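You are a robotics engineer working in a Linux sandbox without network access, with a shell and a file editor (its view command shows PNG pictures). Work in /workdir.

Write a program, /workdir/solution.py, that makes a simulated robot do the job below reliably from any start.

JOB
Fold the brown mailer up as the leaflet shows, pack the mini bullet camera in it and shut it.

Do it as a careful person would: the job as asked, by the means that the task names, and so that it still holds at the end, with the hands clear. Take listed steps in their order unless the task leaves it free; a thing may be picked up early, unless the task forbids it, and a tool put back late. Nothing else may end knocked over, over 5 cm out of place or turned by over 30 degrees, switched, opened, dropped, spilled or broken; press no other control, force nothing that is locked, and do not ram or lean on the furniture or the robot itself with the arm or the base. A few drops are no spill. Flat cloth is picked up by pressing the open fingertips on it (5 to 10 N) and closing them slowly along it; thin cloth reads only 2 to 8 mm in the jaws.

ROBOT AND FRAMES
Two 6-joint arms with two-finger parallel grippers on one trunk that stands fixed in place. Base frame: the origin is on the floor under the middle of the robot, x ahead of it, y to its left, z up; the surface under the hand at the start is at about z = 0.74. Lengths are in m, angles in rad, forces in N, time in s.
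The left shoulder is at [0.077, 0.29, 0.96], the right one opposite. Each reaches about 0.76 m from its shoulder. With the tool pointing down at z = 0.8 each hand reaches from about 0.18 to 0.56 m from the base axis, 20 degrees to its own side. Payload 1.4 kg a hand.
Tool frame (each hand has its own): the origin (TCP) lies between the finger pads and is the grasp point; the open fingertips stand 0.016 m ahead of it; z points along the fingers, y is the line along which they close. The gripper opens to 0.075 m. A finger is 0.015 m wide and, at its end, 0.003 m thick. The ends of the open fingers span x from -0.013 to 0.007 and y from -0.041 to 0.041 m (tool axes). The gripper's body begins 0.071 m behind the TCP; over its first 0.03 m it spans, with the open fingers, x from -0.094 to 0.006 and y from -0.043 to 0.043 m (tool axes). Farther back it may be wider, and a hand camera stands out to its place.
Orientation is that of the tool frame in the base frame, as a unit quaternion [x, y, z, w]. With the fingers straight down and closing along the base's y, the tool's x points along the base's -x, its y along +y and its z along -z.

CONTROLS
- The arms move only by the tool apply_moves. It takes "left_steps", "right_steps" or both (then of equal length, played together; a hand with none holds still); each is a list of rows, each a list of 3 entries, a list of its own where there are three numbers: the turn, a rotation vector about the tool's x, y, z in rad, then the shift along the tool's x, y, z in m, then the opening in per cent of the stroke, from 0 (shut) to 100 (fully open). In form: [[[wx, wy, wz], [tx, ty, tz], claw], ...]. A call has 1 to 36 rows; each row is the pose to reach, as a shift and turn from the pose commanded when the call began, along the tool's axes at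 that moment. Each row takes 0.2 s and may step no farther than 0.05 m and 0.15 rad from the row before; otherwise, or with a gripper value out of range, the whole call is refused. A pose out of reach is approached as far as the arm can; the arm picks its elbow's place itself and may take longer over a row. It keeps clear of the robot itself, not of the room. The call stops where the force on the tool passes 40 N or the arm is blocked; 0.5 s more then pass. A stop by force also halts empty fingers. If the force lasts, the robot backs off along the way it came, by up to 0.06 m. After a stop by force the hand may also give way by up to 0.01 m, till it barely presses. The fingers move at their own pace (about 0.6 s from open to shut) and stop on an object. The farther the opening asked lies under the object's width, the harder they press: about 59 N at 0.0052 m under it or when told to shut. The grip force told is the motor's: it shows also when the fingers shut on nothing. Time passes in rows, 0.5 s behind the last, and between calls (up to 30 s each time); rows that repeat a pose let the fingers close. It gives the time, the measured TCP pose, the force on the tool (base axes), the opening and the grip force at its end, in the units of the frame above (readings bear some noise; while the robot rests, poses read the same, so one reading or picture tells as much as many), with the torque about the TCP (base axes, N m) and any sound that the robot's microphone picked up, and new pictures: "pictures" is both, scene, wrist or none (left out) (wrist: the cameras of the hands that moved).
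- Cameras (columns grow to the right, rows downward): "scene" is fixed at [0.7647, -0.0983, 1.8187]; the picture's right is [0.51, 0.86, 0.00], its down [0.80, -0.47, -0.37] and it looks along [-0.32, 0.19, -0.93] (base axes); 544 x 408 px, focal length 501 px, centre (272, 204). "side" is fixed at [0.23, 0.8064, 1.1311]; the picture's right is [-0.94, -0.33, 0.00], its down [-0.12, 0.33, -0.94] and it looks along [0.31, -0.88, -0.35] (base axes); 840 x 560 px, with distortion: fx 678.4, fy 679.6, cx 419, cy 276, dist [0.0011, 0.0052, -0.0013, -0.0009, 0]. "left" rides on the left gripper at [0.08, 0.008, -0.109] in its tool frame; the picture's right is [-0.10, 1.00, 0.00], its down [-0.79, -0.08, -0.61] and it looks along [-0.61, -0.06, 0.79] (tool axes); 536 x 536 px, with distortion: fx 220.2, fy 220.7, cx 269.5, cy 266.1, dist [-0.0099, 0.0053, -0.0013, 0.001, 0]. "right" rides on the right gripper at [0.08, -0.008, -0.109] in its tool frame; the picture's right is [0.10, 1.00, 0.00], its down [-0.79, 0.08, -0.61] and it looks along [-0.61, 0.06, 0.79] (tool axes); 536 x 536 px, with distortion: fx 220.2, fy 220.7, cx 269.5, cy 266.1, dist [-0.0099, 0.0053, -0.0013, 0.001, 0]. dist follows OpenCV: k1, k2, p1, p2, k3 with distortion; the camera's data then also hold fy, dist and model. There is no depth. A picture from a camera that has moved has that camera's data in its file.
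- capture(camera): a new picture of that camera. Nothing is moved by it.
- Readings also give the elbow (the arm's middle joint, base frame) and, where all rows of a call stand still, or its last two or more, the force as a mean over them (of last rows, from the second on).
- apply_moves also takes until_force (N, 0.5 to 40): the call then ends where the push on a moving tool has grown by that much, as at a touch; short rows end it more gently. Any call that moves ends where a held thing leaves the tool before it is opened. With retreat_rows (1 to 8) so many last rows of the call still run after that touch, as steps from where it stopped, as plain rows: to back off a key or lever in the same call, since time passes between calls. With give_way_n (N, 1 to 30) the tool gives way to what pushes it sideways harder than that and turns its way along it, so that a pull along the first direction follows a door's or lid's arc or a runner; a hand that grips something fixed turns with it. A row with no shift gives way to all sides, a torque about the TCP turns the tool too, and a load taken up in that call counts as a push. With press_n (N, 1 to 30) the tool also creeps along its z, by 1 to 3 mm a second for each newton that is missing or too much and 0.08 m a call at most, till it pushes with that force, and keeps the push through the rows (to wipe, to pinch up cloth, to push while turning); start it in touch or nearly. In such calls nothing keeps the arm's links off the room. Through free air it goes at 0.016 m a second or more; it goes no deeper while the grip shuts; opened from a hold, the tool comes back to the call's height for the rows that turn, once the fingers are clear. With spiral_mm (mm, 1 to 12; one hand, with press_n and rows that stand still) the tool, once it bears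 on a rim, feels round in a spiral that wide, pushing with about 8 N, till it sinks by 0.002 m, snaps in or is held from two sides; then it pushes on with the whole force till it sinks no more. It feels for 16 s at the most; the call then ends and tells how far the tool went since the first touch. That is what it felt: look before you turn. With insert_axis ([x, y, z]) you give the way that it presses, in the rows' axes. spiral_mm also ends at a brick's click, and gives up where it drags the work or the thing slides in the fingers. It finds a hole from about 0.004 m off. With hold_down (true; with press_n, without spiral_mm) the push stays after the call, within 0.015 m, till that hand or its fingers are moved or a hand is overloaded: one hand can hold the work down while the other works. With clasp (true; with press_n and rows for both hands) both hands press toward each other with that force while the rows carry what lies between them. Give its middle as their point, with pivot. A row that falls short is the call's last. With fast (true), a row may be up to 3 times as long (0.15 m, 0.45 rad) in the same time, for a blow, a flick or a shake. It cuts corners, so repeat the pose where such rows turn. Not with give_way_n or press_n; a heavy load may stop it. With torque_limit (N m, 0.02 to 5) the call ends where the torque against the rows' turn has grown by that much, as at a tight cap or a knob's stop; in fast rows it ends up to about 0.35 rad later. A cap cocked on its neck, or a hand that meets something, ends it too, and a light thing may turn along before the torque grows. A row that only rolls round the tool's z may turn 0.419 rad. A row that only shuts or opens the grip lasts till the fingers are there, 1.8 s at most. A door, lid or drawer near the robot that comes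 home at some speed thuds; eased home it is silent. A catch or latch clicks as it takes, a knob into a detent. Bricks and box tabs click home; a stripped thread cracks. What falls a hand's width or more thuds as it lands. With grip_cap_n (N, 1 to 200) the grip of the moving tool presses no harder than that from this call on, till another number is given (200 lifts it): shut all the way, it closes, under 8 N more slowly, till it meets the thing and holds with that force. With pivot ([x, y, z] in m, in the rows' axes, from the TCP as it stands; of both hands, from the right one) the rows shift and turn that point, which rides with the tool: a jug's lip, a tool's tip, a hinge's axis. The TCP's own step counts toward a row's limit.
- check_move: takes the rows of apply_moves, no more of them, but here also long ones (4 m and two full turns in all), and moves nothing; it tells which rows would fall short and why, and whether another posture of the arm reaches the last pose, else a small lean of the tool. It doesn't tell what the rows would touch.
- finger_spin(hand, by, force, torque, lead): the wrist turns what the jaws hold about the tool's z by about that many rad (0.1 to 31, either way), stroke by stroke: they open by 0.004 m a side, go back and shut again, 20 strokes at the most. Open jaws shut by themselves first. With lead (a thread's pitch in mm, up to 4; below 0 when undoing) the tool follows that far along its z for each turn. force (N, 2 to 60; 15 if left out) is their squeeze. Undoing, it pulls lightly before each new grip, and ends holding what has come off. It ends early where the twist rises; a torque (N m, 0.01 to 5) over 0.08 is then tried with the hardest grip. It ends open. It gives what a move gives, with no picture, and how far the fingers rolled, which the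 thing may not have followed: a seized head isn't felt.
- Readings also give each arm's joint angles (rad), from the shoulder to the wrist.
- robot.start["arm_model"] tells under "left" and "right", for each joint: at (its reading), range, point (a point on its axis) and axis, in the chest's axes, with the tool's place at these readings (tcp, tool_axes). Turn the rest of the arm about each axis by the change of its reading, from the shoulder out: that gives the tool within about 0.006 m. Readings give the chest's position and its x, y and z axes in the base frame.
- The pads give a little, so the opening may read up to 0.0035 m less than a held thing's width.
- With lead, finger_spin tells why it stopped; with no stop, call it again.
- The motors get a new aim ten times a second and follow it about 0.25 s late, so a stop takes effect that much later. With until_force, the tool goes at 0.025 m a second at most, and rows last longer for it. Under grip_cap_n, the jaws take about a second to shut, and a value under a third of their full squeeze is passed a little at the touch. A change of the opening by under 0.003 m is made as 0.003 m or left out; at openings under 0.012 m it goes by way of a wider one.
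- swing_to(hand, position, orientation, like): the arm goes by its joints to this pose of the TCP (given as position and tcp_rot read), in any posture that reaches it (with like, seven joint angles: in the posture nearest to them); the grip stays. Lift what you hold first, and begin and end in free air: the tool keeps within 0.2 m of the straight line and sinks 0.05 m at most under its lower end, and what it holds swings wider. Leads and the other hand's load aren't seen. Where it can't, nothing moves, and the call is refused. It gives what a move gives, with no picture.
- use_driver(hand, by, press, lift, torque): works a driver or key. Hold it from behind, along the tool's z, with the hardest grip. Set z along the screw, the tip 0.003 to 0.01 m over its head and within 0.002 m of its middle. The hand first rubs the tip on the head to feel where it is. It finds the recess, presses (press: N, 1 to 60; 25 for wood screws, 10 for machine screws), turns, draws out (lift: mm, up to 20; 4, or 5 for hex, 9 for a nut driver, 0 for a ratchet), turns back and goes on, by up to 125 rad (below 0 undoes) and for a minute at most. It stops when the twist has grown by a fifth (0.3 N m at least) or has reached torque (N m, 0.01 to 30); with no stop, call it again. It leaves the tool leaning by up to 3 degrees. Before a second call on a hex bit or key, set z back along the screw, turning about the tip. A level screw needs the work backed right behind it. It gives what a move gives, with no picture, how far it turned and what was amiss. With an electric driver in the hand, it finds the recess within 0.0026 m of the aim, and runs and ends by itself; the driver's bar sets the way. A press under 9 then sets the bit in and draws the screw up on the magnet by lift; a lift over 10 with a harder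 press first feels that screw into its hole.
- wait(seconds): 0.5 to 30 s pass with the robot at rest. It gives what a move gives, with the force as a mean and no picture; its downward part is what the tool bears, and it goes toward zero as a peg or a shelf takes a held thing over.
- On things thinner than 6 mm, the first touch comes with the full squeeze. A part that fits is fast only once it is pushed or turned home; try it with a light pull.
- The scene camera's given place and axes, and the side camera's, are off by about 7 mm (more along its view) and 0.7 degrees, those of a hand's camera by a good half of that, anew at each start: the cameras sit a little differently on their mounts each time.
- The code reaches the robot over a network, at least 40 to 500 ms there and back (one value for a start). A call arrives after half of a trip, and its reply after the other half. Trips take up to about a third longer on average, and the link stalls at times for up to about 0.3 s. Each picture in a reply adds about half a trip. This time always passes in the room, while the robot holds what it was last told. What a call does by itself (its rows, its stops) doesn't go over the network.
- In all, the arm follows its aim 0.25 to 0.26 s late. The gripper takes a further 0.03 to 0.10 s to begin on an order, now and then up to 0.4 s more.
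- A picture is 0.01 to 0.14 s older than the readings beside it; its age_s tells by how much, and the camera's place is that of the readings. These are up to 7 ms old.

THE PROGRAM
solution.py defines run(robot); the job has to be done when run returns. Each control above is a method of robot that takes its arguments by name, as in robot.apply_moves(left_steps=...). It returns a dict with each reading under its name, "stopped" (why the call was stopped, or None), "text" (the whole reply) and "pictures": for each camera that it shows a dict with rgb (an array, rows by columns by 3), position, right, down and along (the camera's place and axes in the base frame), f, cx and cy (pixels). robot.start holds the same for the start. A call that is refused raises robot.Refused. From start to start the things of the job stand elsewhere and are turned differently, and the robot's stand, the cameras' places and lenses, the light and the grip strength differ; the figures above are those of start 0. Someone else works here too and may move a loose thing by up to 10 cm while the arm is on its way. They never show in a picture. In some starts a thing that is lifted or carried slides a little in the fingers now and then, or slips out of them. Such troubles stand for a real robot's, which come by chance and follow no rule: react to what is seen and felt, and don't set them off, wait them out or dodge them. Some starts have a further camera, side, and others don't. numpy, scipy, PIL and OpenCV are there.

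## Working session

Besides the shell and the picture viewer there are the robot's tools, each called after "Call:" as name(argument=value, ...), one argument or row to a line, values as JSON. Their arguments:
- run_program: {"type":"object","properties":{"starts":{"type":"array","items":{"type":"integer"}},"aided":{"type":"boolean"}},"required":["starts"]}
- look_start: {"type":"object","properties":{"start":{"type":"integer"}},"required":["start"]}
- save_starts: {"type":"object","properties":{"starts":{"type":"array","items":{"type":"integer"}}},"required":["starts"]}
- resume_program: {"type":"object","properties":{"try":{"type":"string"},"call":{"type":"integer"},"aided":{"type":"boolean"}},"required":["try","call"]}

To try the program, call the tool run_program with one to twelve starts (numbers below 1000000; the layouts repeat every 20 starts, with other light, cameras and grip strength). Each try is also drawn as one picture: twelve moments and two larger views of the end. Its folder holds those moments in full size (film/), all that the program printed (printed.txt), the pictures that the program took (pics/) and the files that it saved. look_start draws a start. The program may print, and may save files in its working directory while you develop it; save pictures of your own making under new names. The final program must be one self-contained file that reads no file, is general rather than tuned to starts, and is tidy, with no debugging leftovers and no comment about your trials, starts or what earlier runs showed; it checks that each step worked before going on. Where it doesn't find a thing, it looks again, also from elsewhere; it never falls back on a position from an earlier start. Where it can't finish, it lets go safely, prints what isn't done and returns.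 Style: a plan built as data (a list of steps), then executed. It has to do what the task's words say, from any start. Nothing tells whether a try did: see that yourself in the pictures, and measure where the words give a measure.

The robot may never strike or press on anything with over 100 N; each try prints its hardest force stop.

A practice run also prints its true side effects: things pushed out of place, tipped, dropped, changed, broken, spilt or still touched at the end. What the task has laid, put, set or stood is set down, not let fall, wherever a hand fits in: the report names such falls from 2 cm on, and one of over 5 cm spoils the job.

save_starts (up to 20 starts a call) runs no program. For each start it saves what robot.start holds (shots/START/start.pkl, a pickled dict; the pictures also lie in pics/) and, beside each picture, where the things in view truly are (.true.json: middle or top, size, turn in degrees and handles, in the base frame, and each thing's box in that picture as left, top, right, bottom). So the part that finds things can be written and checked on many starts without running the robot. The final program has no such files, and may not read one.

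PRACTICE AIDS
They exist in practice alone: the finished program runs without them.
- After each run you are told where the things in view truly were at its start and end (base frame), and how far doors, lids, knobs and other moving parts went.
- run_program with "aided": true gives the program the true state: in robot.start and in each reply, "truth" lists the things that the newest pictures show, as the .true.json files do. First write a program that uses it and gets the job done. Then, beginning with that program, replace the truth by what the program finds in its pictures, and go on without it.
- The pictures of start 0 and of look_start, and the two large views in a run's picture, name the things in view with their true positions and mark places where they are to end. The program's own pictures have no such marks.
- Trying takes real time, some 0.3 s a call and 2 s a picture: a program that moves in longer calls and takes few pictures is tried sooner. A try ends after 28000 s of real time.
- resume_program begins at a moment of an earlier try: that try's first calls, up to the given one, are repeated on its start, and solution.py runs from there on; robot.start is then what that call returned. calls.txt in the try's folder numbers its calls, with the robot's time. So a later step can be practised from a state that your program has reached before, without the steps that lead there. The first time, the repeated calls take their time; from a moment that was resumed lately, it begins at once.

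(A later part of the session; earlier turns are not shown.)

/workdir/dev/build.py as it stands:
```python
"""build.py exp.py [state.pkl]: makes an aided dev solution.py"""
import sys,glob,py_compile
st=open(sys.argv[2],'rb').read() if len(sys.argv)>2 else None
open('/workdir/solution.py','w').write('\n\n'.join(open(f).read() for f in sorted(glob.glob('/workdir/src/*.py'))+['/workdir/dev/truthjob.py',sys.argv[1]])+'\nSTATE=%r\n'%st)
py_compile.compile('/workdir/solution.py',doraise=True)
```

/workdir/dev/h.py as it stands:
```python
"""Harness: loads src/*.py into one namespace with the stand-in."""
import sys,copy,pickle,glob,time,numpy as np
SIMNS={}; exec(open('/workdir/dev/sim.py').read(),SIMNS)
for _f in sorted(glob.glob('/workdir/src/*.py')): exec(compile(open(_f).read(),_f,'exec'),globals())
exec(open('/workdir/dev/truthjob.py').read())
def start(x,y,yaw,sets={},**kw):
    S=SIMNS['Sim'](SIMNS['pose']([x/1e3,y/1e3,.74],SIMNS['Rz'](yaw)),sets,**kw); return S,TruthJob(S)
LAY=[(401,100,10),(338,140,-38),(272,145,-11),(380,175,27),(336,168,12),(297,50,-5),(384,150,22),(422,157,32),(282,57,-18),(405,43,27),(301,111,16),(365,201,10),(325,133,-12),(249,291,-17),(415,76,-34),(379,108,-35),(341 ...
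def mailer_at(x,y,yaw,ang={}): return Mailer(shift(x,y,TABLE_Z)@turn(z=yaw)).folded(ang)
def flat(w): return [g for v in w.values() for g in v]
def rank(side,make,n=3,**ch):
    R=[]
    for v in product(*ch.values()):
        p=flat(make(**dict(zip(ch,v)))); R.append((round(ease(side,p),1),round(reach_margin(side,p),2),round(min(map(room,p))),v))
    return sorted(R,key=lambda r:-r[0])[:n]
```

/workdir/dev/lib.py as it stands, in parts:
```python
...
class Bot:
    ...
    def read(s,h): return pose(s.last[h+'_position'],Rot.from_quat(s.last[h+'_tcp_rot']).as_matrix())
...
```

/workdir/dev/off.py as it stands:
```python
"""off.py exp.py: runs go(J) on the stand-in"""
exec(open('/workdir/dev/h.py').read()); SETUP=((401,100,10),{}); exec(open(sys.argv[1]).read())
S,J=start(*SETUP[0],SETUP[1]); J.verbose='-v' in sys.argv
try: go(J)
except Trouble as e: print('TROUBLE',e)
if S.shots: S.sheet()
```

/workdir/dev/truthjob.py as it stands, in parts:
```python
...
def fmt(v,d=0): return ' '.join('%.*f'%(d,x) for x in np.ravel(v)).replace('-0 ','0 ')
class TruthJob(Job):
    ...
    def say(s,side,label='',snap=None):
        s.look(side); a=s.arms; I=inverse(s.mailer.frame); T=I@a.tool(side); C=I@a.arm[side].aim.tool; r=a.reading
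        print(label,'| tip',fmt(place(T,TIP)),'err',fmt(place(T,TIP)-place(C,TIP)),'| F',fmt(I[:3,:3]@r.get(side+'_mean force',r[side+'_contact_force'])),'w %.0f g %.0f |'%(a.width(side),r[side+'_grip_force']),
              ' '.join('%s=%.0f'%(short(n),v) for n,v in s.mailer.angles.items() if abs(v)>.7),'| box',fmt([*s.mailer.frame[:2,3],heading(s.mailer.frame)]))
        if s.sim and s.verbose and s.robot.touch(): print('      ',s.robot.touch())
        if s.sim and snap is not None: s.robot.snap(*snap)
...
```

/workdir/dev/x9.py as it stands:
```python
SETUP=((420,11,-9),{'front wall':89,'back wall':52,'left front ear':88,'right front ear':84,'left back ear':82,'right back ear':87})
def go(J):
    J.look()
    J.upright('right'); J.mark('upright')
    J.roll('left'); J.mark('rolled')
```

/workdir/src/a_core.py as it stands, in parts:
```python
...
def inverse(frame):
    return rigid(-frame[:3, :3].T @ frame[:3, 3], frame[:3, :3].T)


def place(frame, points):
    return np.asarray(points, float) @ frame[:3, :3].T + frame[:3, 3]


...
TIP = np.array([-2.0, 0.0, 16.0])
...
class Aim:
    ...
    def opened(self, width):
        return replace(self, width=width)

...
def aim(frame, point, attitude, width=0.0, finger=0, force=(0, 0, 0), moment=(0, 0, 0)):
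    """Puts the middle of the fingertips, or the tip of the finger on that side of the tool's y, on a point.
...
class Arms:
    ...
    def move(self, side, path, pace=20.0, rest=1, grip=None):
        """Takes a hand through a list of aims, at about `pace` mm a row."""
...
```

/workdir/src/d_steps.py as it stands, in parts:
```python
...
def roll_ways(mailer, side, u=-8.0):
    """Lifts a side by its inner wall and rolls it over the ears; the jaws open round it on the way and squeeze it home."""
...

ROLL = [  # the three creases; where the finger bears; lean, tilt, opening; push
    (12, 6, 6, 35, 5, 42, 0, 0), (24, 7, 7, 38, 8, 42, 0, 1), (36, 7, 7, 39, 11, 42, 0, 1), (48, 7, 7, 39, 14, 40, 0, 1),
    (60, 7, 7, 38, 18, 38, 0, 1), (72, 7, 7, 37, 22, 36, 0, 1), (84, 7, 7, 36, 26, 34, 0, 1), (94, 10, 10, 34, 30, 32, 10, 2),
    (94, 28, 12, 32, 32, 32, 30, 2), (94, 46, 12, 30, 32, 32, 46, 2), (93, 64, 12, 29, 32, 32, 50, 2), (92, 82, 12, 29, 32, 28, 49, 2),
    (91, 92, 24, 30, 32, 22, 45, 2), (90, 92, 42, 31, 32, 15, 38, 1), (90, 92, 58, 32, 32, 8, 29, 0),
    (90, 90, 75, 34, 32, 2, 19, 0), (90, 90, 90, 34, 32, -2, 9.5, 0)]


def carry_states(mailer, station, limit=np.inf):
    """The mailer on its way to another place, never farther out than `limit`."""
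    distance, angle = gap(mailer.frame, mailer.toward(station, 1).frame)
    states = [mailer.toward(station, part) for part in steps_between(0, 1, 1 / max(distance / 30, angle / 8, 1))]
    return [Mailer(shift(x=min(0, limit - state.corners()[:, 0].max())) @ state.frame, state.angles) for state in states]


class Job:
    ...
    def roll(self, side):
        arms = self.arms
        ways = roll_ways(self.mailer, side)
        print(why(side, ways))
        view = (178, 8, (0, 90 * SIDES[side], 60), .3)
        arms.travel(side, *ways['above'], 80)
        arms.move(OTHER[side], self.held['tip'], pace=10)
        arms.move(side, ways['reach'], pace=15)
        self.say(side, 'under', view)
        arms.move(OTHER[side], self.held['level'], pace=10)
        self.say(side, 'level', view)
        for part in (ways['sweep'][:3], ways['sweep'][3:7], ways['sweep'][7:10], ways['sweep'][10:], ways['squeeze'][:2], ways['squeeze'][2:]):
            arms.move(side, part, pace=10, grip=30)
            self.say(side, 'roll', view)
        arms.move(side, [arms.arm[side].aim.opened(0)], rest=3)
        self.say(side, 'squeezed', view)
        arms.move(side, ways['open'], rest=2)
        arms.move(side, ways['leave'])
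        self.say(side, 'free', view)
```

```bash
cd /workdir; python - <<'E'
s=open('src/d_steps.py').read()
a=s.index('ROLL = ['); b=s.index('def carry_states')
s=s[:a]+'''ROLL = [  # the three creases; where the finger bears; lean, tilt, opening; push
    (12, 6, 6, 35, 5, 42, 0, 0), (24, 7, 7, 39, 8, 42, 0, 1), (36, 7, 7, 41, 11, 42, 0, 1.5), (48, 7, 7, 41, 14, 40, 0, 1.5),
    (60, 7, 7, 40, 18, 38, 0, 1.5), (72, 7, 7, 39, 22, 36, 0, 1.5), (84, 7, 7, 38, 26, 34, 0, 1.5), (92, 10, 10, 38, 30, 32, 10, 2),
    (92, 28, 12, 38, 32, 32, 35, 2), (92, 46, 12, 38, 32, 30, 56, 2), (92, 64, 12, 38, 32, 28, 58, 2), (91, 82, 12, 38, 32, 24, 56, 2),
    (90, 92, 24, 39, 32, 18, 50, 2), (90, 92, 42, 40, 32, 12, 41, 2), (90, 92, 58, 42, 32, 6, 31, 2),
    (90, 90, 72, 43, 32, 2, 23, 2), (90, 90, 84, 43, 32, 0, 14, 0)]


'''+s[b:]
s=s.replace("arms.move(side, [arms.arm[side].aim.opened(0)], rest=3)\n        self.say(side, 'squeezed'","arms.move(side, [arms.arm[side].aim.opened(0)], rest=3, grip=200)\n        self.say(side, 'squeezed'")
open('src/d_steps.py','w').write(s)
E
cat > /tmp/a.py <<'E'
exec(open('/workdir/dev/h.py').read())
m=mailer_at(420,11,0); w=roll_ways(m,'left')
for g in w['sweep']+w['squeeze']: print(*[fmt(place(inverse(m.frame)@g.tool,TIP+(0,f*g.width/2,0)))+' |' for f in(-1,1)],end=' ## ')
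E
python /tmp/a.py; echo;  python dev/off.py dev/x9.py | cut -c1-200 | tail -7;  sed -i "s/    J.upright('right'); J.mark('upright')/    J.upright('right') if J.sim else setattr(J,'held',upright_ways(J.mailer,'right'))/" dev/x9.py; python dev/build.py dev/x9.py runs/037_start0/state_upright.pkl
```

```text
-8 188 46 | -8 188 46 | ## -8 176 68 | -8 176 68 | ## -8 160 84 | -8 160 84 | ## -8 141 95 | -8 141 95 | ## -8 119 102 | -8 119 102 | ## -8 98 104 | -8 98 104 | ## -8 80 103 | -5 88 98 | ## -8 66 97 | 2 96 81 | ## -8 56 87 | 7 104 63 | ## -8 49 75 | 6 100 52 | ## -8 47 62 | 4 98 43 | ## -8 49 46 | 0 97 33 | ## -8 55 34 | -3 95 27 | ## -8 63 24 | -6 94 22 | ## -8 71 19 | -8 94 19 | ## -8 80 17 | -8 94 17 | ## 
roll | tip -18 82 22 err 0 9 -1 | F -5 2 3 w 31 g 2 | fw=89 bw=92 l=-1 lfe=89 lbe=89 low=88 lwt=87 liw=67 rfe=84 rbe=77 | box 421 15 -18
   !! HIT right body/right lid wing
roll | tip -19 92 21 err 0 10 4 | F -7 7 6 w 15 g 11 | fw=89 bw=92 l=-1 lfe=90 lbe=90 low=91 lwt=90 liw=90 rfe=84 rbe=77 | box 420 15 -18
squeezed | tip -19 90 21 err -6 1 4 | F -7 6 8 w 9 g 59 | fw=89 bw=92 lfe=90 lbe=90 low=91 lwt=91 liw=90 rfe=84 rbe=81 | box 418 9 -15
   !! HIT right body/right lid wing
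   !! HIT right body/right lid wing
free | tip -44 78 76 err 0 0 -0 | F 6 -1 -2 w 34 g 0 | fw=88 bw=92 l=-7 lfe=90 lbe=89 low=90 lwt=90 liw=90 rfe=84 rbe=76 rlw=-7 | box 409 18 -18
```

Call:
resume_program(
  try="037_start0",
  call=192,
  aided=true,
)

```text
start 0: the program ran to its end; ended at 301 s after 35 calls; force stops 0; side effects: mailer right back ear is still touched; picture: runs/038_start0/film.png
truly, at the start (base frame, m): brown mailer middle [0.401, 0.1, 0.741], turned -80.0 degrees; mini bullet camera middle [0.537, -0.235, 0.761], turned 145.0 degrees; brown mailer inside top [0.405, 0.101, 0.743], turned -80.0 degrees; brown mailer front wall middle [0.319, 0.086, 0.741], turned to 0.0 degrees (shut 90.0, open 0.0); brown mailer left front ear middle [0.301, 0.199, 0.741], turned to -0.0 degrees (shut 90.0, open 0.0); brown mailer left outer wall middle [0.38, 0.221, 0.741], turned to -0.0 degrees (shut 90.0, open 0.0); brown mailer right front ear middle [0.339, -0.025, 0.741], turned to -0.0 degrees (shut 90.0, open 0.0); brown mailer left wall top middle [0.375, 0.253, 0.741], turned to 0.0 degrees (shut 90.0, open 0.0); brown mailer back wall middle [0.483, 0.114, 0.741], turned to -0.0 degrees (shut 90.0, open 0.0); brown mailer left inner wall middle [0.369, 0.284, 0.741], turned to 0.0 degrees (shut 90.0, open 0.0); brown mailer right outer wall middle [0.421, -0.02, 0.741], turned to -0.0 degrees (shut 90.0, open 0.0); brown mailer left back ear middle [0.462, 0.226, 0.741], turned to 0.0 degrees (shut 90.0, open 0.0); brown mailer right wall top middle [0.427, -0.052, 0.741], turned to 0.0 degrees (shut 90.0, open 0.0); brown mailer right back ear middle [0.5, 0.002, 0.741], turned to 0.0 degrees (shut 90.0, open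 0.0); brown mailer right inner wall middle [0.432, -0.084, 0.741], turned to 0.0 degrees (shut 90.0, open 0.0); brown mailer lid middle [0.563, 0.128, 0.741], turned to -0.0 degrees (shut 90.0, open 0.0)
truly, at the end (base frame, m): brown mailer middle [0.423, 0.01, 0.742], turned -101.0 degrees; mini bullet camera middle [0.537, -0.235, 0.761], turned 145.0 degrees; brown mailer inside top [0.427, 0.009, 0.743], turned -101.0 degrees; brown mailer right back ear middle [0.435, -0.085, 0.768], turned to 86.3 degrees (shut 90.0, open 0.0); brown mailer right front ear middle [0.376, -0.074, 0.77], turned to 85.9 degrees (shut 90.0, open 0.0); brown mailer right outer wall middle [0.4, -0.11, 0.742], turned to 0.9 degrees (shut 90.0, open 0.0); brown mailer left front ear middle [0.41, 0.104, 0.77], turned to 90.3 degrees (shut 90.0, open 0.0); brown mailer right wall top middle [0.394, -0.142, 0.742], turned to 0.2 degrees (shut 90.0, open 0.0); brown mailer right lid wing middle [0.454, -0.101, 0.852], turned to 0.2 degrees (shut 90.0, open 0.0); brown mailer right inner wall middle [0.389, -0.173, 0.743], turned to 0.2 degrees (shut 90.0, open 0.0); brown mailer back wall middle [0.475, 0.0, 0.771], turned to 92.2 degrees (shut 90.0, open 0.0); brown mailer left back ear middle [0.47, 0.096, 0.768], turned to 81.8 degrees (shut 90.0, open 0.0); brown mailer front wall middle [0.369, 0.02, 0.77], turned to 88.5 degrees (shut 90.0, open 0.0); brown mailer left outer wall middle [0.446, 0.13, 0.743], turned to 2.0 degrees (shut 90.0, open 0.0); brown mailer left lid wing middle [0.495, 0.101, 0.853], turned to -7.9 degrees (shut 90.0, open 0.0); brown mailer lid middle [0.473, 0.001, 0.852], turned to -0.9 degrees (shut 90.0, open 0.0)
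truly, parts that move: brown mailer front wall turns from 90 (shut) to 0 (open) degrees: 0 at the start, 0 to 88.6 on the way, 88.5 at the end; brown mailer left front ear turns from 90 (shut) to 0 (open) degrees: -0 at the start, -0 to 90.4 on the way, 90.3 at the end; brown mailer left outer wall turns from 90 (shut) to 0 (open) degrees: -0 at the start, -0 to 13 on the way, 2 at the end; brown mailer right front ear turns from 90 (shut) to 0 (open) degrees: -0 at the start, -0 to 86 on the way, 85.9 at the end; brown mailer left wall top turns from 90 (shut) to 0 (open) degrees: 0 at the start, 0 to 16.9 on the way, 16.9 at the end; brown mailer back wall turns from 90 (shut) to 0 (open) degrees: -0 at the start, -0 to 92.2 on the way, 92.2 at the end; brown mailer left inner wall turns from 90 (shut) to 0 (open) degrees: 0 at the start, -1.1 to 5.9 on the way, -1.1 at the end; brown mailer right outer wall turns from 90 (shut) to 0 (open) degrees: -0 at the start, -0 to 8.8 on the way, 0.9 at the end
above[0] j4+ 0.42 r91 | reach[0] j4+ 0.52 r51 | sweep[0] j4+ 0.67 r69 | squeeze[0] j3+ 0.92 r57 | open[0] j3+ 0.96 r57 | leave[0] j3+ 0.87 r52
under | tip -12 196 14 err -4 0 -2 | F 2 2 -1 w 0 g 0 | fw=88 bw=91 l=-1 lfe=90 lbe=82 lwt=1 llw=-8 rfe=86 rbe=85 row=9 | box 423 9 -11
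level | tip -12 194 14 err -4 0 -2 | F 3 3 -1 w 0 g 0 | fw=88 bw=91 l=-1 lfe=90 lbe=82 low=13 lwt=7 liw=6 llw=-8 rfe=86 rbe=86 row=1 | box 423 10 -11
roll | tip -8 157 84 err 0 -3 -0 | F 2 1 -1 w 0 g 0 | fw=88 bw=92 l=-1 lfe=90 lbe=82 low=2 lwt=17 liw=-1 llw=-8 rfe=86 rbe=86 row=1 | box 423 10 -11
roll | tip -14 78 99 err -7 -7 -2 | F 2 0 -0 w 10 g 0 | fw=88 bw=92 l=-1 lfe=90 lbe=82 low=2 lwt=17 liw=-1 llw=-8 rfe=86 rbe=86 row=1 | box 423 10 -11
roll | tip -11 76 53 err -10 1 -11 | F -1 1 1 w 56 g 0 | fw=88 bw=92 l=-1 lfe=90 lbe=82 low=2 lwt=17 liw=-1 llw=-8 rfe=86 rbe=86 row=1 | box 423 10 -11
roll | tip -14 82 29 err -10 9 -11 | F 1 0 2 w 51 g 0 | fw=88 bw=92 l=-1 lfe=90 lbe=82 low=2 lwt=17 liw=-1 llw=-8 rfe=86 rbe=86 row=1 | box 423 10 -11
roll | tip -15 91 17 err -8 13 -7 | F -2 2 1 w 30 g 0 | fw=88 bw=92 l=-1 lfe=90 lbe=82 low=2 lwt=17 liw=-1 llw=-8 rfe=86 rbe=86 row=1 | box 423 10 -11
roll | tip -10 88 15 err -2 0 -2 | F -1 1 1 w 16 g 0 | fw=88 bw=92 l=-1 lfe=90 lbe=82 low=2 lwt=17 liw=-1 llw=-8 rfe=86 rbe=86 row=1 | box 423 10 -11
squeezed | tip -10 88 15 err -2 0 -2 | F -2 2 1 w 2 g 59 | fw=88 bw=92 l=-1 lfe=90 lbe=82 low=2 lwt=17 liw=-1 llw=-8 rfe=86 rbe=86 row=1 | box 423 10 -11
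free | tip -43 87 76 err 2 0 -0 | F 2 0 -1 w 34 g 0 | fw=88 bw=92 l=-1 lfe=90 lbe=82 low=2 lwt=17 liw=-1 llw=-8 rfe=86 rbe=86 row=1 | box 423 10 -11
MARK rolled call 227
```

```bash
cd /workdir && ls && wc -l src/* dev/*.py
```

```text
__pycache__
dev
pics
runs
shots
solution.py
src
start0
   400 src/a_core.py
   331 src/d_steps.py
    18 dev/a3.py
    50 dev/a4.py
    19 dev/a5.py
     5 dev/build.py
     9 dev/crop.py
    27 dev/dry.py
    14 dev/e1.py
    16 dev/e10.py
    23 dev/e11.py
    16 dev/e12.py
    19 dev/e13.py
    17 dev/e14.py
    11 dev/e15.py
    13 dev/e2.py
    14 dev/e3.py
    18 dev/e4.py
    16 dev/e5.py
    15 dev/e6.py
    19 dev/e7.py
    22 dev/e8.py
    13 dev/e9.py
    20 dev/geo.py
    15 dev/h.py
    15 dev/kin0.py
    15 dev/lg.py
     7 dev/lg2.py
   125 dev/lib.py
   137 dev/lib1.py
    18 dev/mc.py
    14 dev/mont.py
     6 dev/off.py
   126 dev/sim.py
     9 dev/sum.py
     8 dev/t1.py
    60 dev/truthjob.py
    12 dev/vis.py
     8 dev/x1.py
    18 dev/x10.py
     7 dev/x2.py
    12 dev/x3.py
    13 dev/x4.py
    10 dev/x5.py
    17 dev/x6.py
     5 dev/x7.py
    12 dev/x8.py
     5 dev/x9.py
  1799 total
```

```bash
cd /workdir && cat src/a_core.py
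```

```text
"""Fold a roll-end mailer from its flat blank, pack the bullet camera and shut the lid.

Lengths are in mm, forces in N and angles in degrees unless a name says otherwise; joint angles are in rad.
The mailer's frame lies under the middle of its floor: u toward the lid, v to the left, z up.
"""
from dataclasses import dataclass, field, replace
from functools import partial
from itertools import product

import cv2
import numpy as np
from scipy.spatial.transform import Rotation

# ---------------------------------------------------------------- geometry

TABLE_Z = 740.0
SIDES = {'left': 1, 'right': -1}
OTHER = {'left': 'right', 'right': 'left'}


class Trouble(Exception):
    """A step did not go as planned."""


def sin(degrees):
    return np.sin(np.radians(degrees))


def cos(degrees):
    return np.cos(np.radians(degrees))


def atan(y, x):
    return np.degrees(np.arctan2(y, x))


def rigid(position=(0, 0, 0), axes=np.eye(3)):
    frame = np.eye(4)
    frame[:3, :3], frame[:3, 3] = axes, position
    return frame


def shift(x=0.0, y=0.0, z=0.0):
    return rigid((x, y, z))


def turn(x=0.0, y=0.0, z=0.0):
    """The frame turned by this rotation vector."""
    return rigid(axes=cv2.Rodrigues(np.radians([x, y, z], dtype=float))[0])


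def inverse(frame):
    return rigid(-frame[:3, :3].T @ frame[:3, 3], frame[:3, :3].T)


def place(frame, points):
    return np.asarray(points, float) @ frame[:3, :3].T + frame[:3, 3]


def rotvec(frame):
    return Rotation.from_matrix(frame[:3, :3]).as_rotvec(degrees=True)


def heading(frame):
    return atan(frame[1, 0], frame[0, 0])


def gap(a, b):
    """Distance and angle between two frames."""
    step = inverse(a) @ b
    return np.linalg.norm(step[:3, 3]), np.linalg.norm(rotvec(step))


def between(a, b, part):
    step = inverse(a) @ b
    return a @ shift(*part * step[:3, 3]) @ turn(*part * rotvec(step))


# ---------------------------------------------------------------- the mailer

CARD = 2.8
CREASE_STRENGTH = 0.9       # the moment that folds a crease, in N mm for each mm of its length
ELASTIC = 17.0              # a crease bent no farther than this springs back fully
KEPT = 0.63                 # the part of any further bend that stays


@dataclass
class Panel:
    parent: str
    crease: np.ndarray      # on the flat blank: x toward the panel, y along the crease, z out of the inner face
    outline: np.ndarray     # (u, v) on the flat blank

    def __post_init__(self):
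        own = place(inverse(self.crease), np.c_[self.outline, np.zeros(len(self.outline))])
        self.length = own[:, 0].max()
        self.bounds = own[:, :2].min(axis=0), own[:, :2].max(axis=0)
        self.strength = CREASE_STRENGTH * np.ptp(own[own[:, 0] < 1, 1])


def cut_pattern():
    def panel(parent, u, v, direction, outline):
        return Panel(parent, shift(u, v, CARD / 2) @ turn(z=direction), np.array(outline, float))

    def mirrored(half):
        return half + [(u, -v) for u, v in half[::-1]]

    panels = {
        'floor': panel(None, 0, 0, 0, mirrored([(-54, 93.3), (54, 93.3)])),
        'front wall': panel('floor', -54, 0, 180, mirrored([(-112, 90), (-54, 90)])),
        'back wall': panel('floor', 54, 0, 0, mirrored([(54, 90), (112, 90)])),
        'lid': panel('back wall', 112, 0, 0, mirrored([(112, 82), (216.6, 82)])),
        'tuck flap': panel('lid', 216.6, 0, 0, mirrored([(216.6, 78), (250, 77), (262, 72), (267.5, 60)])),
    }
    ear = [(57, 90), (110, 90), (110, 113), (95, 138), (60, 138), (57, 135)]
    for side, s in SIDES.items():
        for name, parent, u, v, outline in [
            ('front ear', 'front wall', -83.5, 90, [(-u, v) for u, v in ear]),
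            ('back ear', 'back wall', 83.5, 90, ear),
            ('outer wall', 'floor', 0, 93.3, [(-55, 93.3), (55, 93.3), (55, 151.3), (-55, 151.3)]),
            ('wall top', f'{side} outer wall', 0, 151.3, [(-51, 151.3), (51, 151.3), (51, 158), (-51, 158)]),
            ('inner wall', f'{side} wall top', 0, 158, [(-51, 158), (51, 158), (48, 213), (-48, 213)]),
            ('lid wing', 'lid', 162, 82, [(114, 82), (120, 101), (136, 119), (160, 131), (193, 131), (210, 82)]),
        ]:
            panels[f'{side} {name}'] = panel(parent, u, s * v, s * 90, [(a, s * b) for a, b in outline])
    return panels


PANELS = cut_pattern()


@dataclass
class Mailer:
    frame: np.ndarray
    angles: dict = field(default_factory=lambda: dict.fromkeys(PANELS, 0.0))

    def carried(self, name):
        """Takes points of the flat blank to where this panel has carried them, in the base frame."""
        panel = PANELS[name]
        if panel.parent is None:
            return self.frame
        return self.crease(name) @ turn(y=-self.angles[name]) @ inverse(panel.crease)

    def crease(self, name):
        return self.carried(PANELS[name].parent) @ PANELS[name].crease

    def face(self, name):
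        """The crease's frame, turned with its panel."""
        return self.crease(name) @ turn(y=-self.angles[name])

    def folded(self, angles):
        return Mailer(self.frame, {**self.angles, **angles})

    def toward(self, station, part):
        """The mailer so far on its way to a station (x, y, heading) on the table."""
        first = np.r_[self.frame[:2, 3], heading(self.frame)]
        x, y, yaw = first + part * (station - first)
        return Mailer(shift(x, y, TABLE_Z) @ turn(z=yaw), self.angles)

    def spring(self, name, angle):
        """The moment that bends a crease from where it rests to this angle."""
        rest = self.angles[name]
        farthest = max(angle, rest / KEPT + ELASTIC)
        return PANELS[name].strength * (angle - max(rest, KEPT * (angle - ELASTIC))) / (farthest - KEPT * (farthest - ELASTIC))

    def corners(self):
        return np.vstack([place(self.carried(name), np.c_[panel.outline, np.full(len(panel.outline), CARD / 2)])
                          for name, panel in PANELS.items()])


# ---------------------------------------------------------------- the arms

DOWN = rigid(axes=np.diag([-1.0, 1.0, -1.0]))
TIP = np.array([-2.0, 0.0, 16.0])
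WRIST = np.array([-44.0, 0.0, -166.3])
HAND = np.array([*product((-94, 6), (-43, 43), (-71, -101)), *product((70, 105), (-22, 22), (-98, -135)),
                 *product((-78, -10), (-34, 34), (-200,))], float)
STAND_X, STAND_Z = 172.0, 902.0
STROKE = 75.0
ZERO = np.array([0, 0, 1, 1, 1, 0]) * np.pi / 2
LOWER = np.array([-2.583, -1.535, 0.4, -1.535, 0.035, -2.059])
UPPER = np.array([3.019, 2.059, 3.054, 1.535, 3.106, 2.059])
STIFFNESS = np.array([80, 80, 80, 10, 10, 10]) * 1000.0     # N mm / rad
SAG = 3.0                           # how far the readings sink under a firm press
DEAD_BAND = np.array([4, 13, 9, 9, 9, 5.5]) / 1000


def forward(side, joints):
    """The tool's frame and its Jacobian."""
    s = SIDES[side]
    points = [(60, 919), (80, 960), (80, 1224), (325, 1284), (325, 1210), (325, 1210)]
    axes = [(0, 0, -s), (0, 1, 0), (0, 1, 0), (0, 1, 0), (s, 0, 0), (0, 0, s)]
    frame, lines = np.eye(4), []
    for (x, z), axis, angle in zip(points, np.array(axes), np.degrees(joints - ZERO)):
        lines.append((place(frame, (x, 300 * s, z)), frame[:3, :3] @ axis))
        frame = frame @ shift(x, 300 * s, z) @ turn(*axis * angle) @ shift(-x, -300 * s, -z)
    tool = frame @ shift(281, 300 * s, 1043.7) @ DOWN
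    points, axes = np.swapaxes(lines, 0, 1)
    return tool, np.vstack([np.cross(axes, tool[:3, 3] - points).T, axes.T])


def backward(side, tool):
    """The joint angles for a tool frame; the elbow's is out of its range where the arm is too short."""
    s = SIDES[side]
    x, y, z = place(tool, WRIST) - (60, 300 * s, 960)
    azimuth = np.arctan2(y, x)
    m = turn(z=-np.degrees(azimuth)) @ tool @ DOWN
    pitch, lean, roll = np.arctan2(m[0, 2], m[2, 2]), -np.arcsin(m[1, 2]), np.arctan2(m[1, 0], m[1, 1])
    out, up = np.hypot(x, y) - 20 + 74 * np.sin(pitch), z + 74 * np.cos(pitch)
    upper, fore, crank = 264, np.hypot(245, 60), np.arctan2(245, 60)
    bend = np.arccos(np.clip((out ** 2 + up ** 2 - upper ** 2 - fore ** 2) / (2 * upper * fore), -1, 1))
    shoulder = np.arctan2(out, up) - np.arctan2(fore * np.sin(bend), upper + fore * np.cos(bend))
    return ZERO + (-s * azimuth, shoulder, bend - crank, pitch - shoulder - bend + crank, s * lean, s * roll)


def margin(joints):
    return min((joints - LOWER).min(), (UPPER - joints).min())


@dataclass
class Aim:
    """Where a hand truly is to be, how far open, and what it presses with there (base axes)."""
    tool: np.ndarray
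    width: float = 0.0
    force: np.ndarray = field(default_factory=lambda: np.zeros(3))
    moment: np.ndarray = field(default_factory=lambda: np.zeros(3))     # about the TCP, N mm

    def toward(self, other, part):
        mixed = [a + part * (b - a) for a, b in
                 [(self.width, other.width), (self.force, other.force), (self.moment, other.moment)]]
        return Aim(between(self.tool, other.tool, part), *mixed)

    def moved(self, x=0.0, y=0.0, z=0.0):
        return Aim(shift(x, y, z) @ self.tool, self.width)

    def drawn_back(self, distance):
        return Aim(self.tool @ shift(z=-distance), self.width)

    def opened(self, width):
        return replace(self, width=width)

    def pushing(self, force):
        return Aim(self.tool, self.width, force, np.cross(self.tool[:3, :3] @ TIP, force))


def aim(frame, point, attitude, width=0.0, finger=0, force=(0, 0, 0), moment=(0, 0, 0)):
    """Puts the middle of the fingertips, or the tip of the finger on that side of the tool's y, on a point.

    All is given in `frame`; `attitude` turns the hand from pointing down that frame's z.
    """
    tip = TIP + (0, finger * width / 2, 0)
    tool = frame @ shift(*point) @ attitude @ DOWN @ shift(*-tip)
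    force = frame[:3, :3] @ force
    return Aim(tool, width, force, frame[:3, :3] @ moment + np.cross(tool[:3, :3] @ tip, force))


def motor_joints(side, goal, offsets=0.0):
    """The joint angles that reach an aim, and how far beyond them the soft joints must be told to go."""
    joints = backward(side, goal.tool)
    return joints - offsets, forward(side, joints)[1].T @ np.r_[goal.force, goal.moment] / STIFFNESS


def reach_margin(side, path):
    return min(margin(sum(motor_joints(side, goal))) for goal in path)


def room(goal):
    """How far the hand's body and camera keep from the table and from the robot's own stand."""
    x, _, z = place(goal.tool, HAND).T
    return min(z.min() - TABLE_Z, np.maximum(x - STAND_X, z - STAND_Z).min())


def ease(side, path):
    """Above 1 where a way is well within reach and clear, below 0 where it cannot be gone."""
    return min(reach_margin(side, path) / 0.15, min(map(room, path)) / 20)


def easiest(side, make, **choices):
    """Of all ways that `make` lays out, the first that is easy to go, else the easiest."""
    best = (0.0, None, None)
    for values in product(*choices.values()):
        choice = dict(zip(choices, values))
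        ways = make(**choice)
        score = ease(side, [goal for way in ways.values() for goal in way])
        if score > best[0]:
            best = (score, ways, choice)
        if score >= 1:
            break
    if best[1] is None:
        raise Trouble(f'the {side} arm cannot get there')
    return best[1]


def read_tool(reading, side):
    return rigid(np.multiply(reading[f'{side}_position'], 1000), Rotation.from_quat(reading[f'{side}_tcp_rot']).as_matrix())


class Arm:
    """Turns aims into commands: it allows for the joints' offsets, softness and friction."""

    def __init__(self, side, reading):
        self.side = side
        self.offsets = np.zeros(6)      # true minus read joint angles
        self.rest_at(reading)

    def rest_at(self, reading):
        self.commanded = read_tool(reading, self.side)
        self.joints = backward(self.side, self.commanded)
        self.drag = np.zeros(6)         # the way each joint last moved
        self.aim = Aim(forward(self.side, self.joints + self.offsets)[0], reading[f'{self.side}_width'] * 1000)

    def command_for(self, goal):
        joints, give = motor_joints(self.side, goal, self.offsets)
        self.drag = np.clip(self.drag + (joints - self.joints) / 0.002, -1, 1)
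        self.joints, self.aim = joints, goal
        return forward(self.side, np.clip(joints + give + DEAD_BAND * self.drag, LOWER + 0.004, UPPER - 0.004))[0]

    def row(self, command, width):
        step = inverse(self.commanded) @ command
        return [np.radians(rotvec(step)).tolist(), (step[:3, 3] / 1000).tolist(), float(np.clip(100 * width / STROKE, 0, 100))]


class Arms:
    def __init__(self, robot):
        self.robot = robot
        self.reading = robot.start
        self.arm = {side: Arm(side, robot.start) for side in SIDES}

    def width(self, side):
        return self.reading[f'{side}_width'] * 1000

    def tool(self, side):
        """Where the tool truly is, as far as the readings tell."""
        return forward(side, backward(side, read_tool(self.reading, side)) + self.arm[side].offsets)[0]

    def move(self, side, path, pace=20.0, rest=1, grip=None):
        """Takes a hand through a list of aims, at about `pace` mm a row."""
        arm = self.arm[side]
        goals, last = [], arm.aim
        for goal in path:
            distance, angle = gap(last.tool, goal.tool)
            count = int(np.ceil(max(distance / pace, angle / (2 + pace / 5), np.linalg.norm(goal.force - last.force) / 4,
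                                    abs(goal.width - last.width) / (2 * pace), 1)))
            goals += [last.toward(goal, (i + 1) / count) for i in range(count)]
            last = goal
        if reach_margin(side, goals) < -0.12:
            raise Trouble(f'the {side} arm cannot reach')
        rows, command = [], arm.commanded
        for goal in goals + [last] * rest:
            start, command = command, arm.command_for(goal)
            distance, angle = gap(start, command)
            count = int(np.ceil(max(distance / 47, angle / 8.3, 1)))
            rows += [(between(start, command, (i + 1) / count), goal.width) for i in range(count)]
        for first in range(0, len(rows), 36):
            part = rows[first:first + 36]
            options = {f'{side}_steps': [arm.row(*row) for row in part]}
            if grip:
                options['grip_cap_n'] = grip
            self.reading = self.robot.apply_moves(**options)
            arm.commanded = part[-1][0]
            if self.reading['stopped'] or 'out of reach' in self.reading['text']:
                arm.rest_at(self.reading)
                raise Trouble(f'the {side} arm was stopped: {self.reading["stopped"] or [l for l in self.reading["text"].splitlines() if "reach" in l]}')

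    def settle(self, side, most=10.0, rounds=3, tolerance=2.0):
        """Pushes on, with up to `most` N, till the hand has truly reached its aim."""
        arm = self.arm[side]
        for _ in range(rounds):
            goal = arm.aim
            if np.linalg.norm(place(goal.tool, TIP) - place(self.tool(side), TIP)) < tolerance:
                return
            joints = backward(side, goal.tool)
            missing = joints - backward(side, self.tool(side))
            loaded = missing * arm.drag > 0
            arm.drag = np.where(np.abs(missing) > 0.002, np.sign(missing), arm.drag)
            load = np.r_[goal.force, goal.moment] + np.linalg.solve(forward(side, joints)[1].T, STIFFNESS * missing * loaded)
            load *= most / max(most, np.linalg.norm(load[:3]))
            self.move(side, [replace(goal, force=load[:3], moment=load[3:])])

    def press(self, side, goal):
        """Sets the fingertips down at an aim, and only then builds up its force. Tells how much higher they met something."""
        free = Aim(goal.tool, goal.width)
        self.move(side, [free.moved(z=9)], pace=15, rest=0)
        self.settle(side, 3, 1)
        self.move(side, [free.moved(z=-6)], pace=5)
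        higher = np.clip((self.tool(side) - goal.tool)[2, 3] - SAG, -10, 6)
        self.move(side, [replace(goal, tool=shift(z=higher) @ goal.tool)])
        return higher

    def travel(self, side, goal, clearance=0.0):
        """Goes to an aim through free air, by the joints, with the fingertips at least that high on the way."""
        here = self.arm[side].aim
        ends = [backward(side, end.tool) for end in (here, goal)]
        distance, angle = gap(here.tool, goal.tool)
        count = int(np.ceil(max(distance / 40, np.abs(ends[1] - ends[0]).max() / 0.12, 2)))
        path = []
        for part in np.arange(1, count) / count:
            tool = forward(side, ends[0] + part * (ends[1] - ends[0]))[0]
            floor = max(TABLE_Z + clearance, min(place(end.tool, TIP)[2] for end in (here, goal)))
            path.append(Aim(shift(z=max(0, floor - place(tool, TIP)[2])) @ tool, goal.width))
        self.move(side, path + [goal], pace=45)
```

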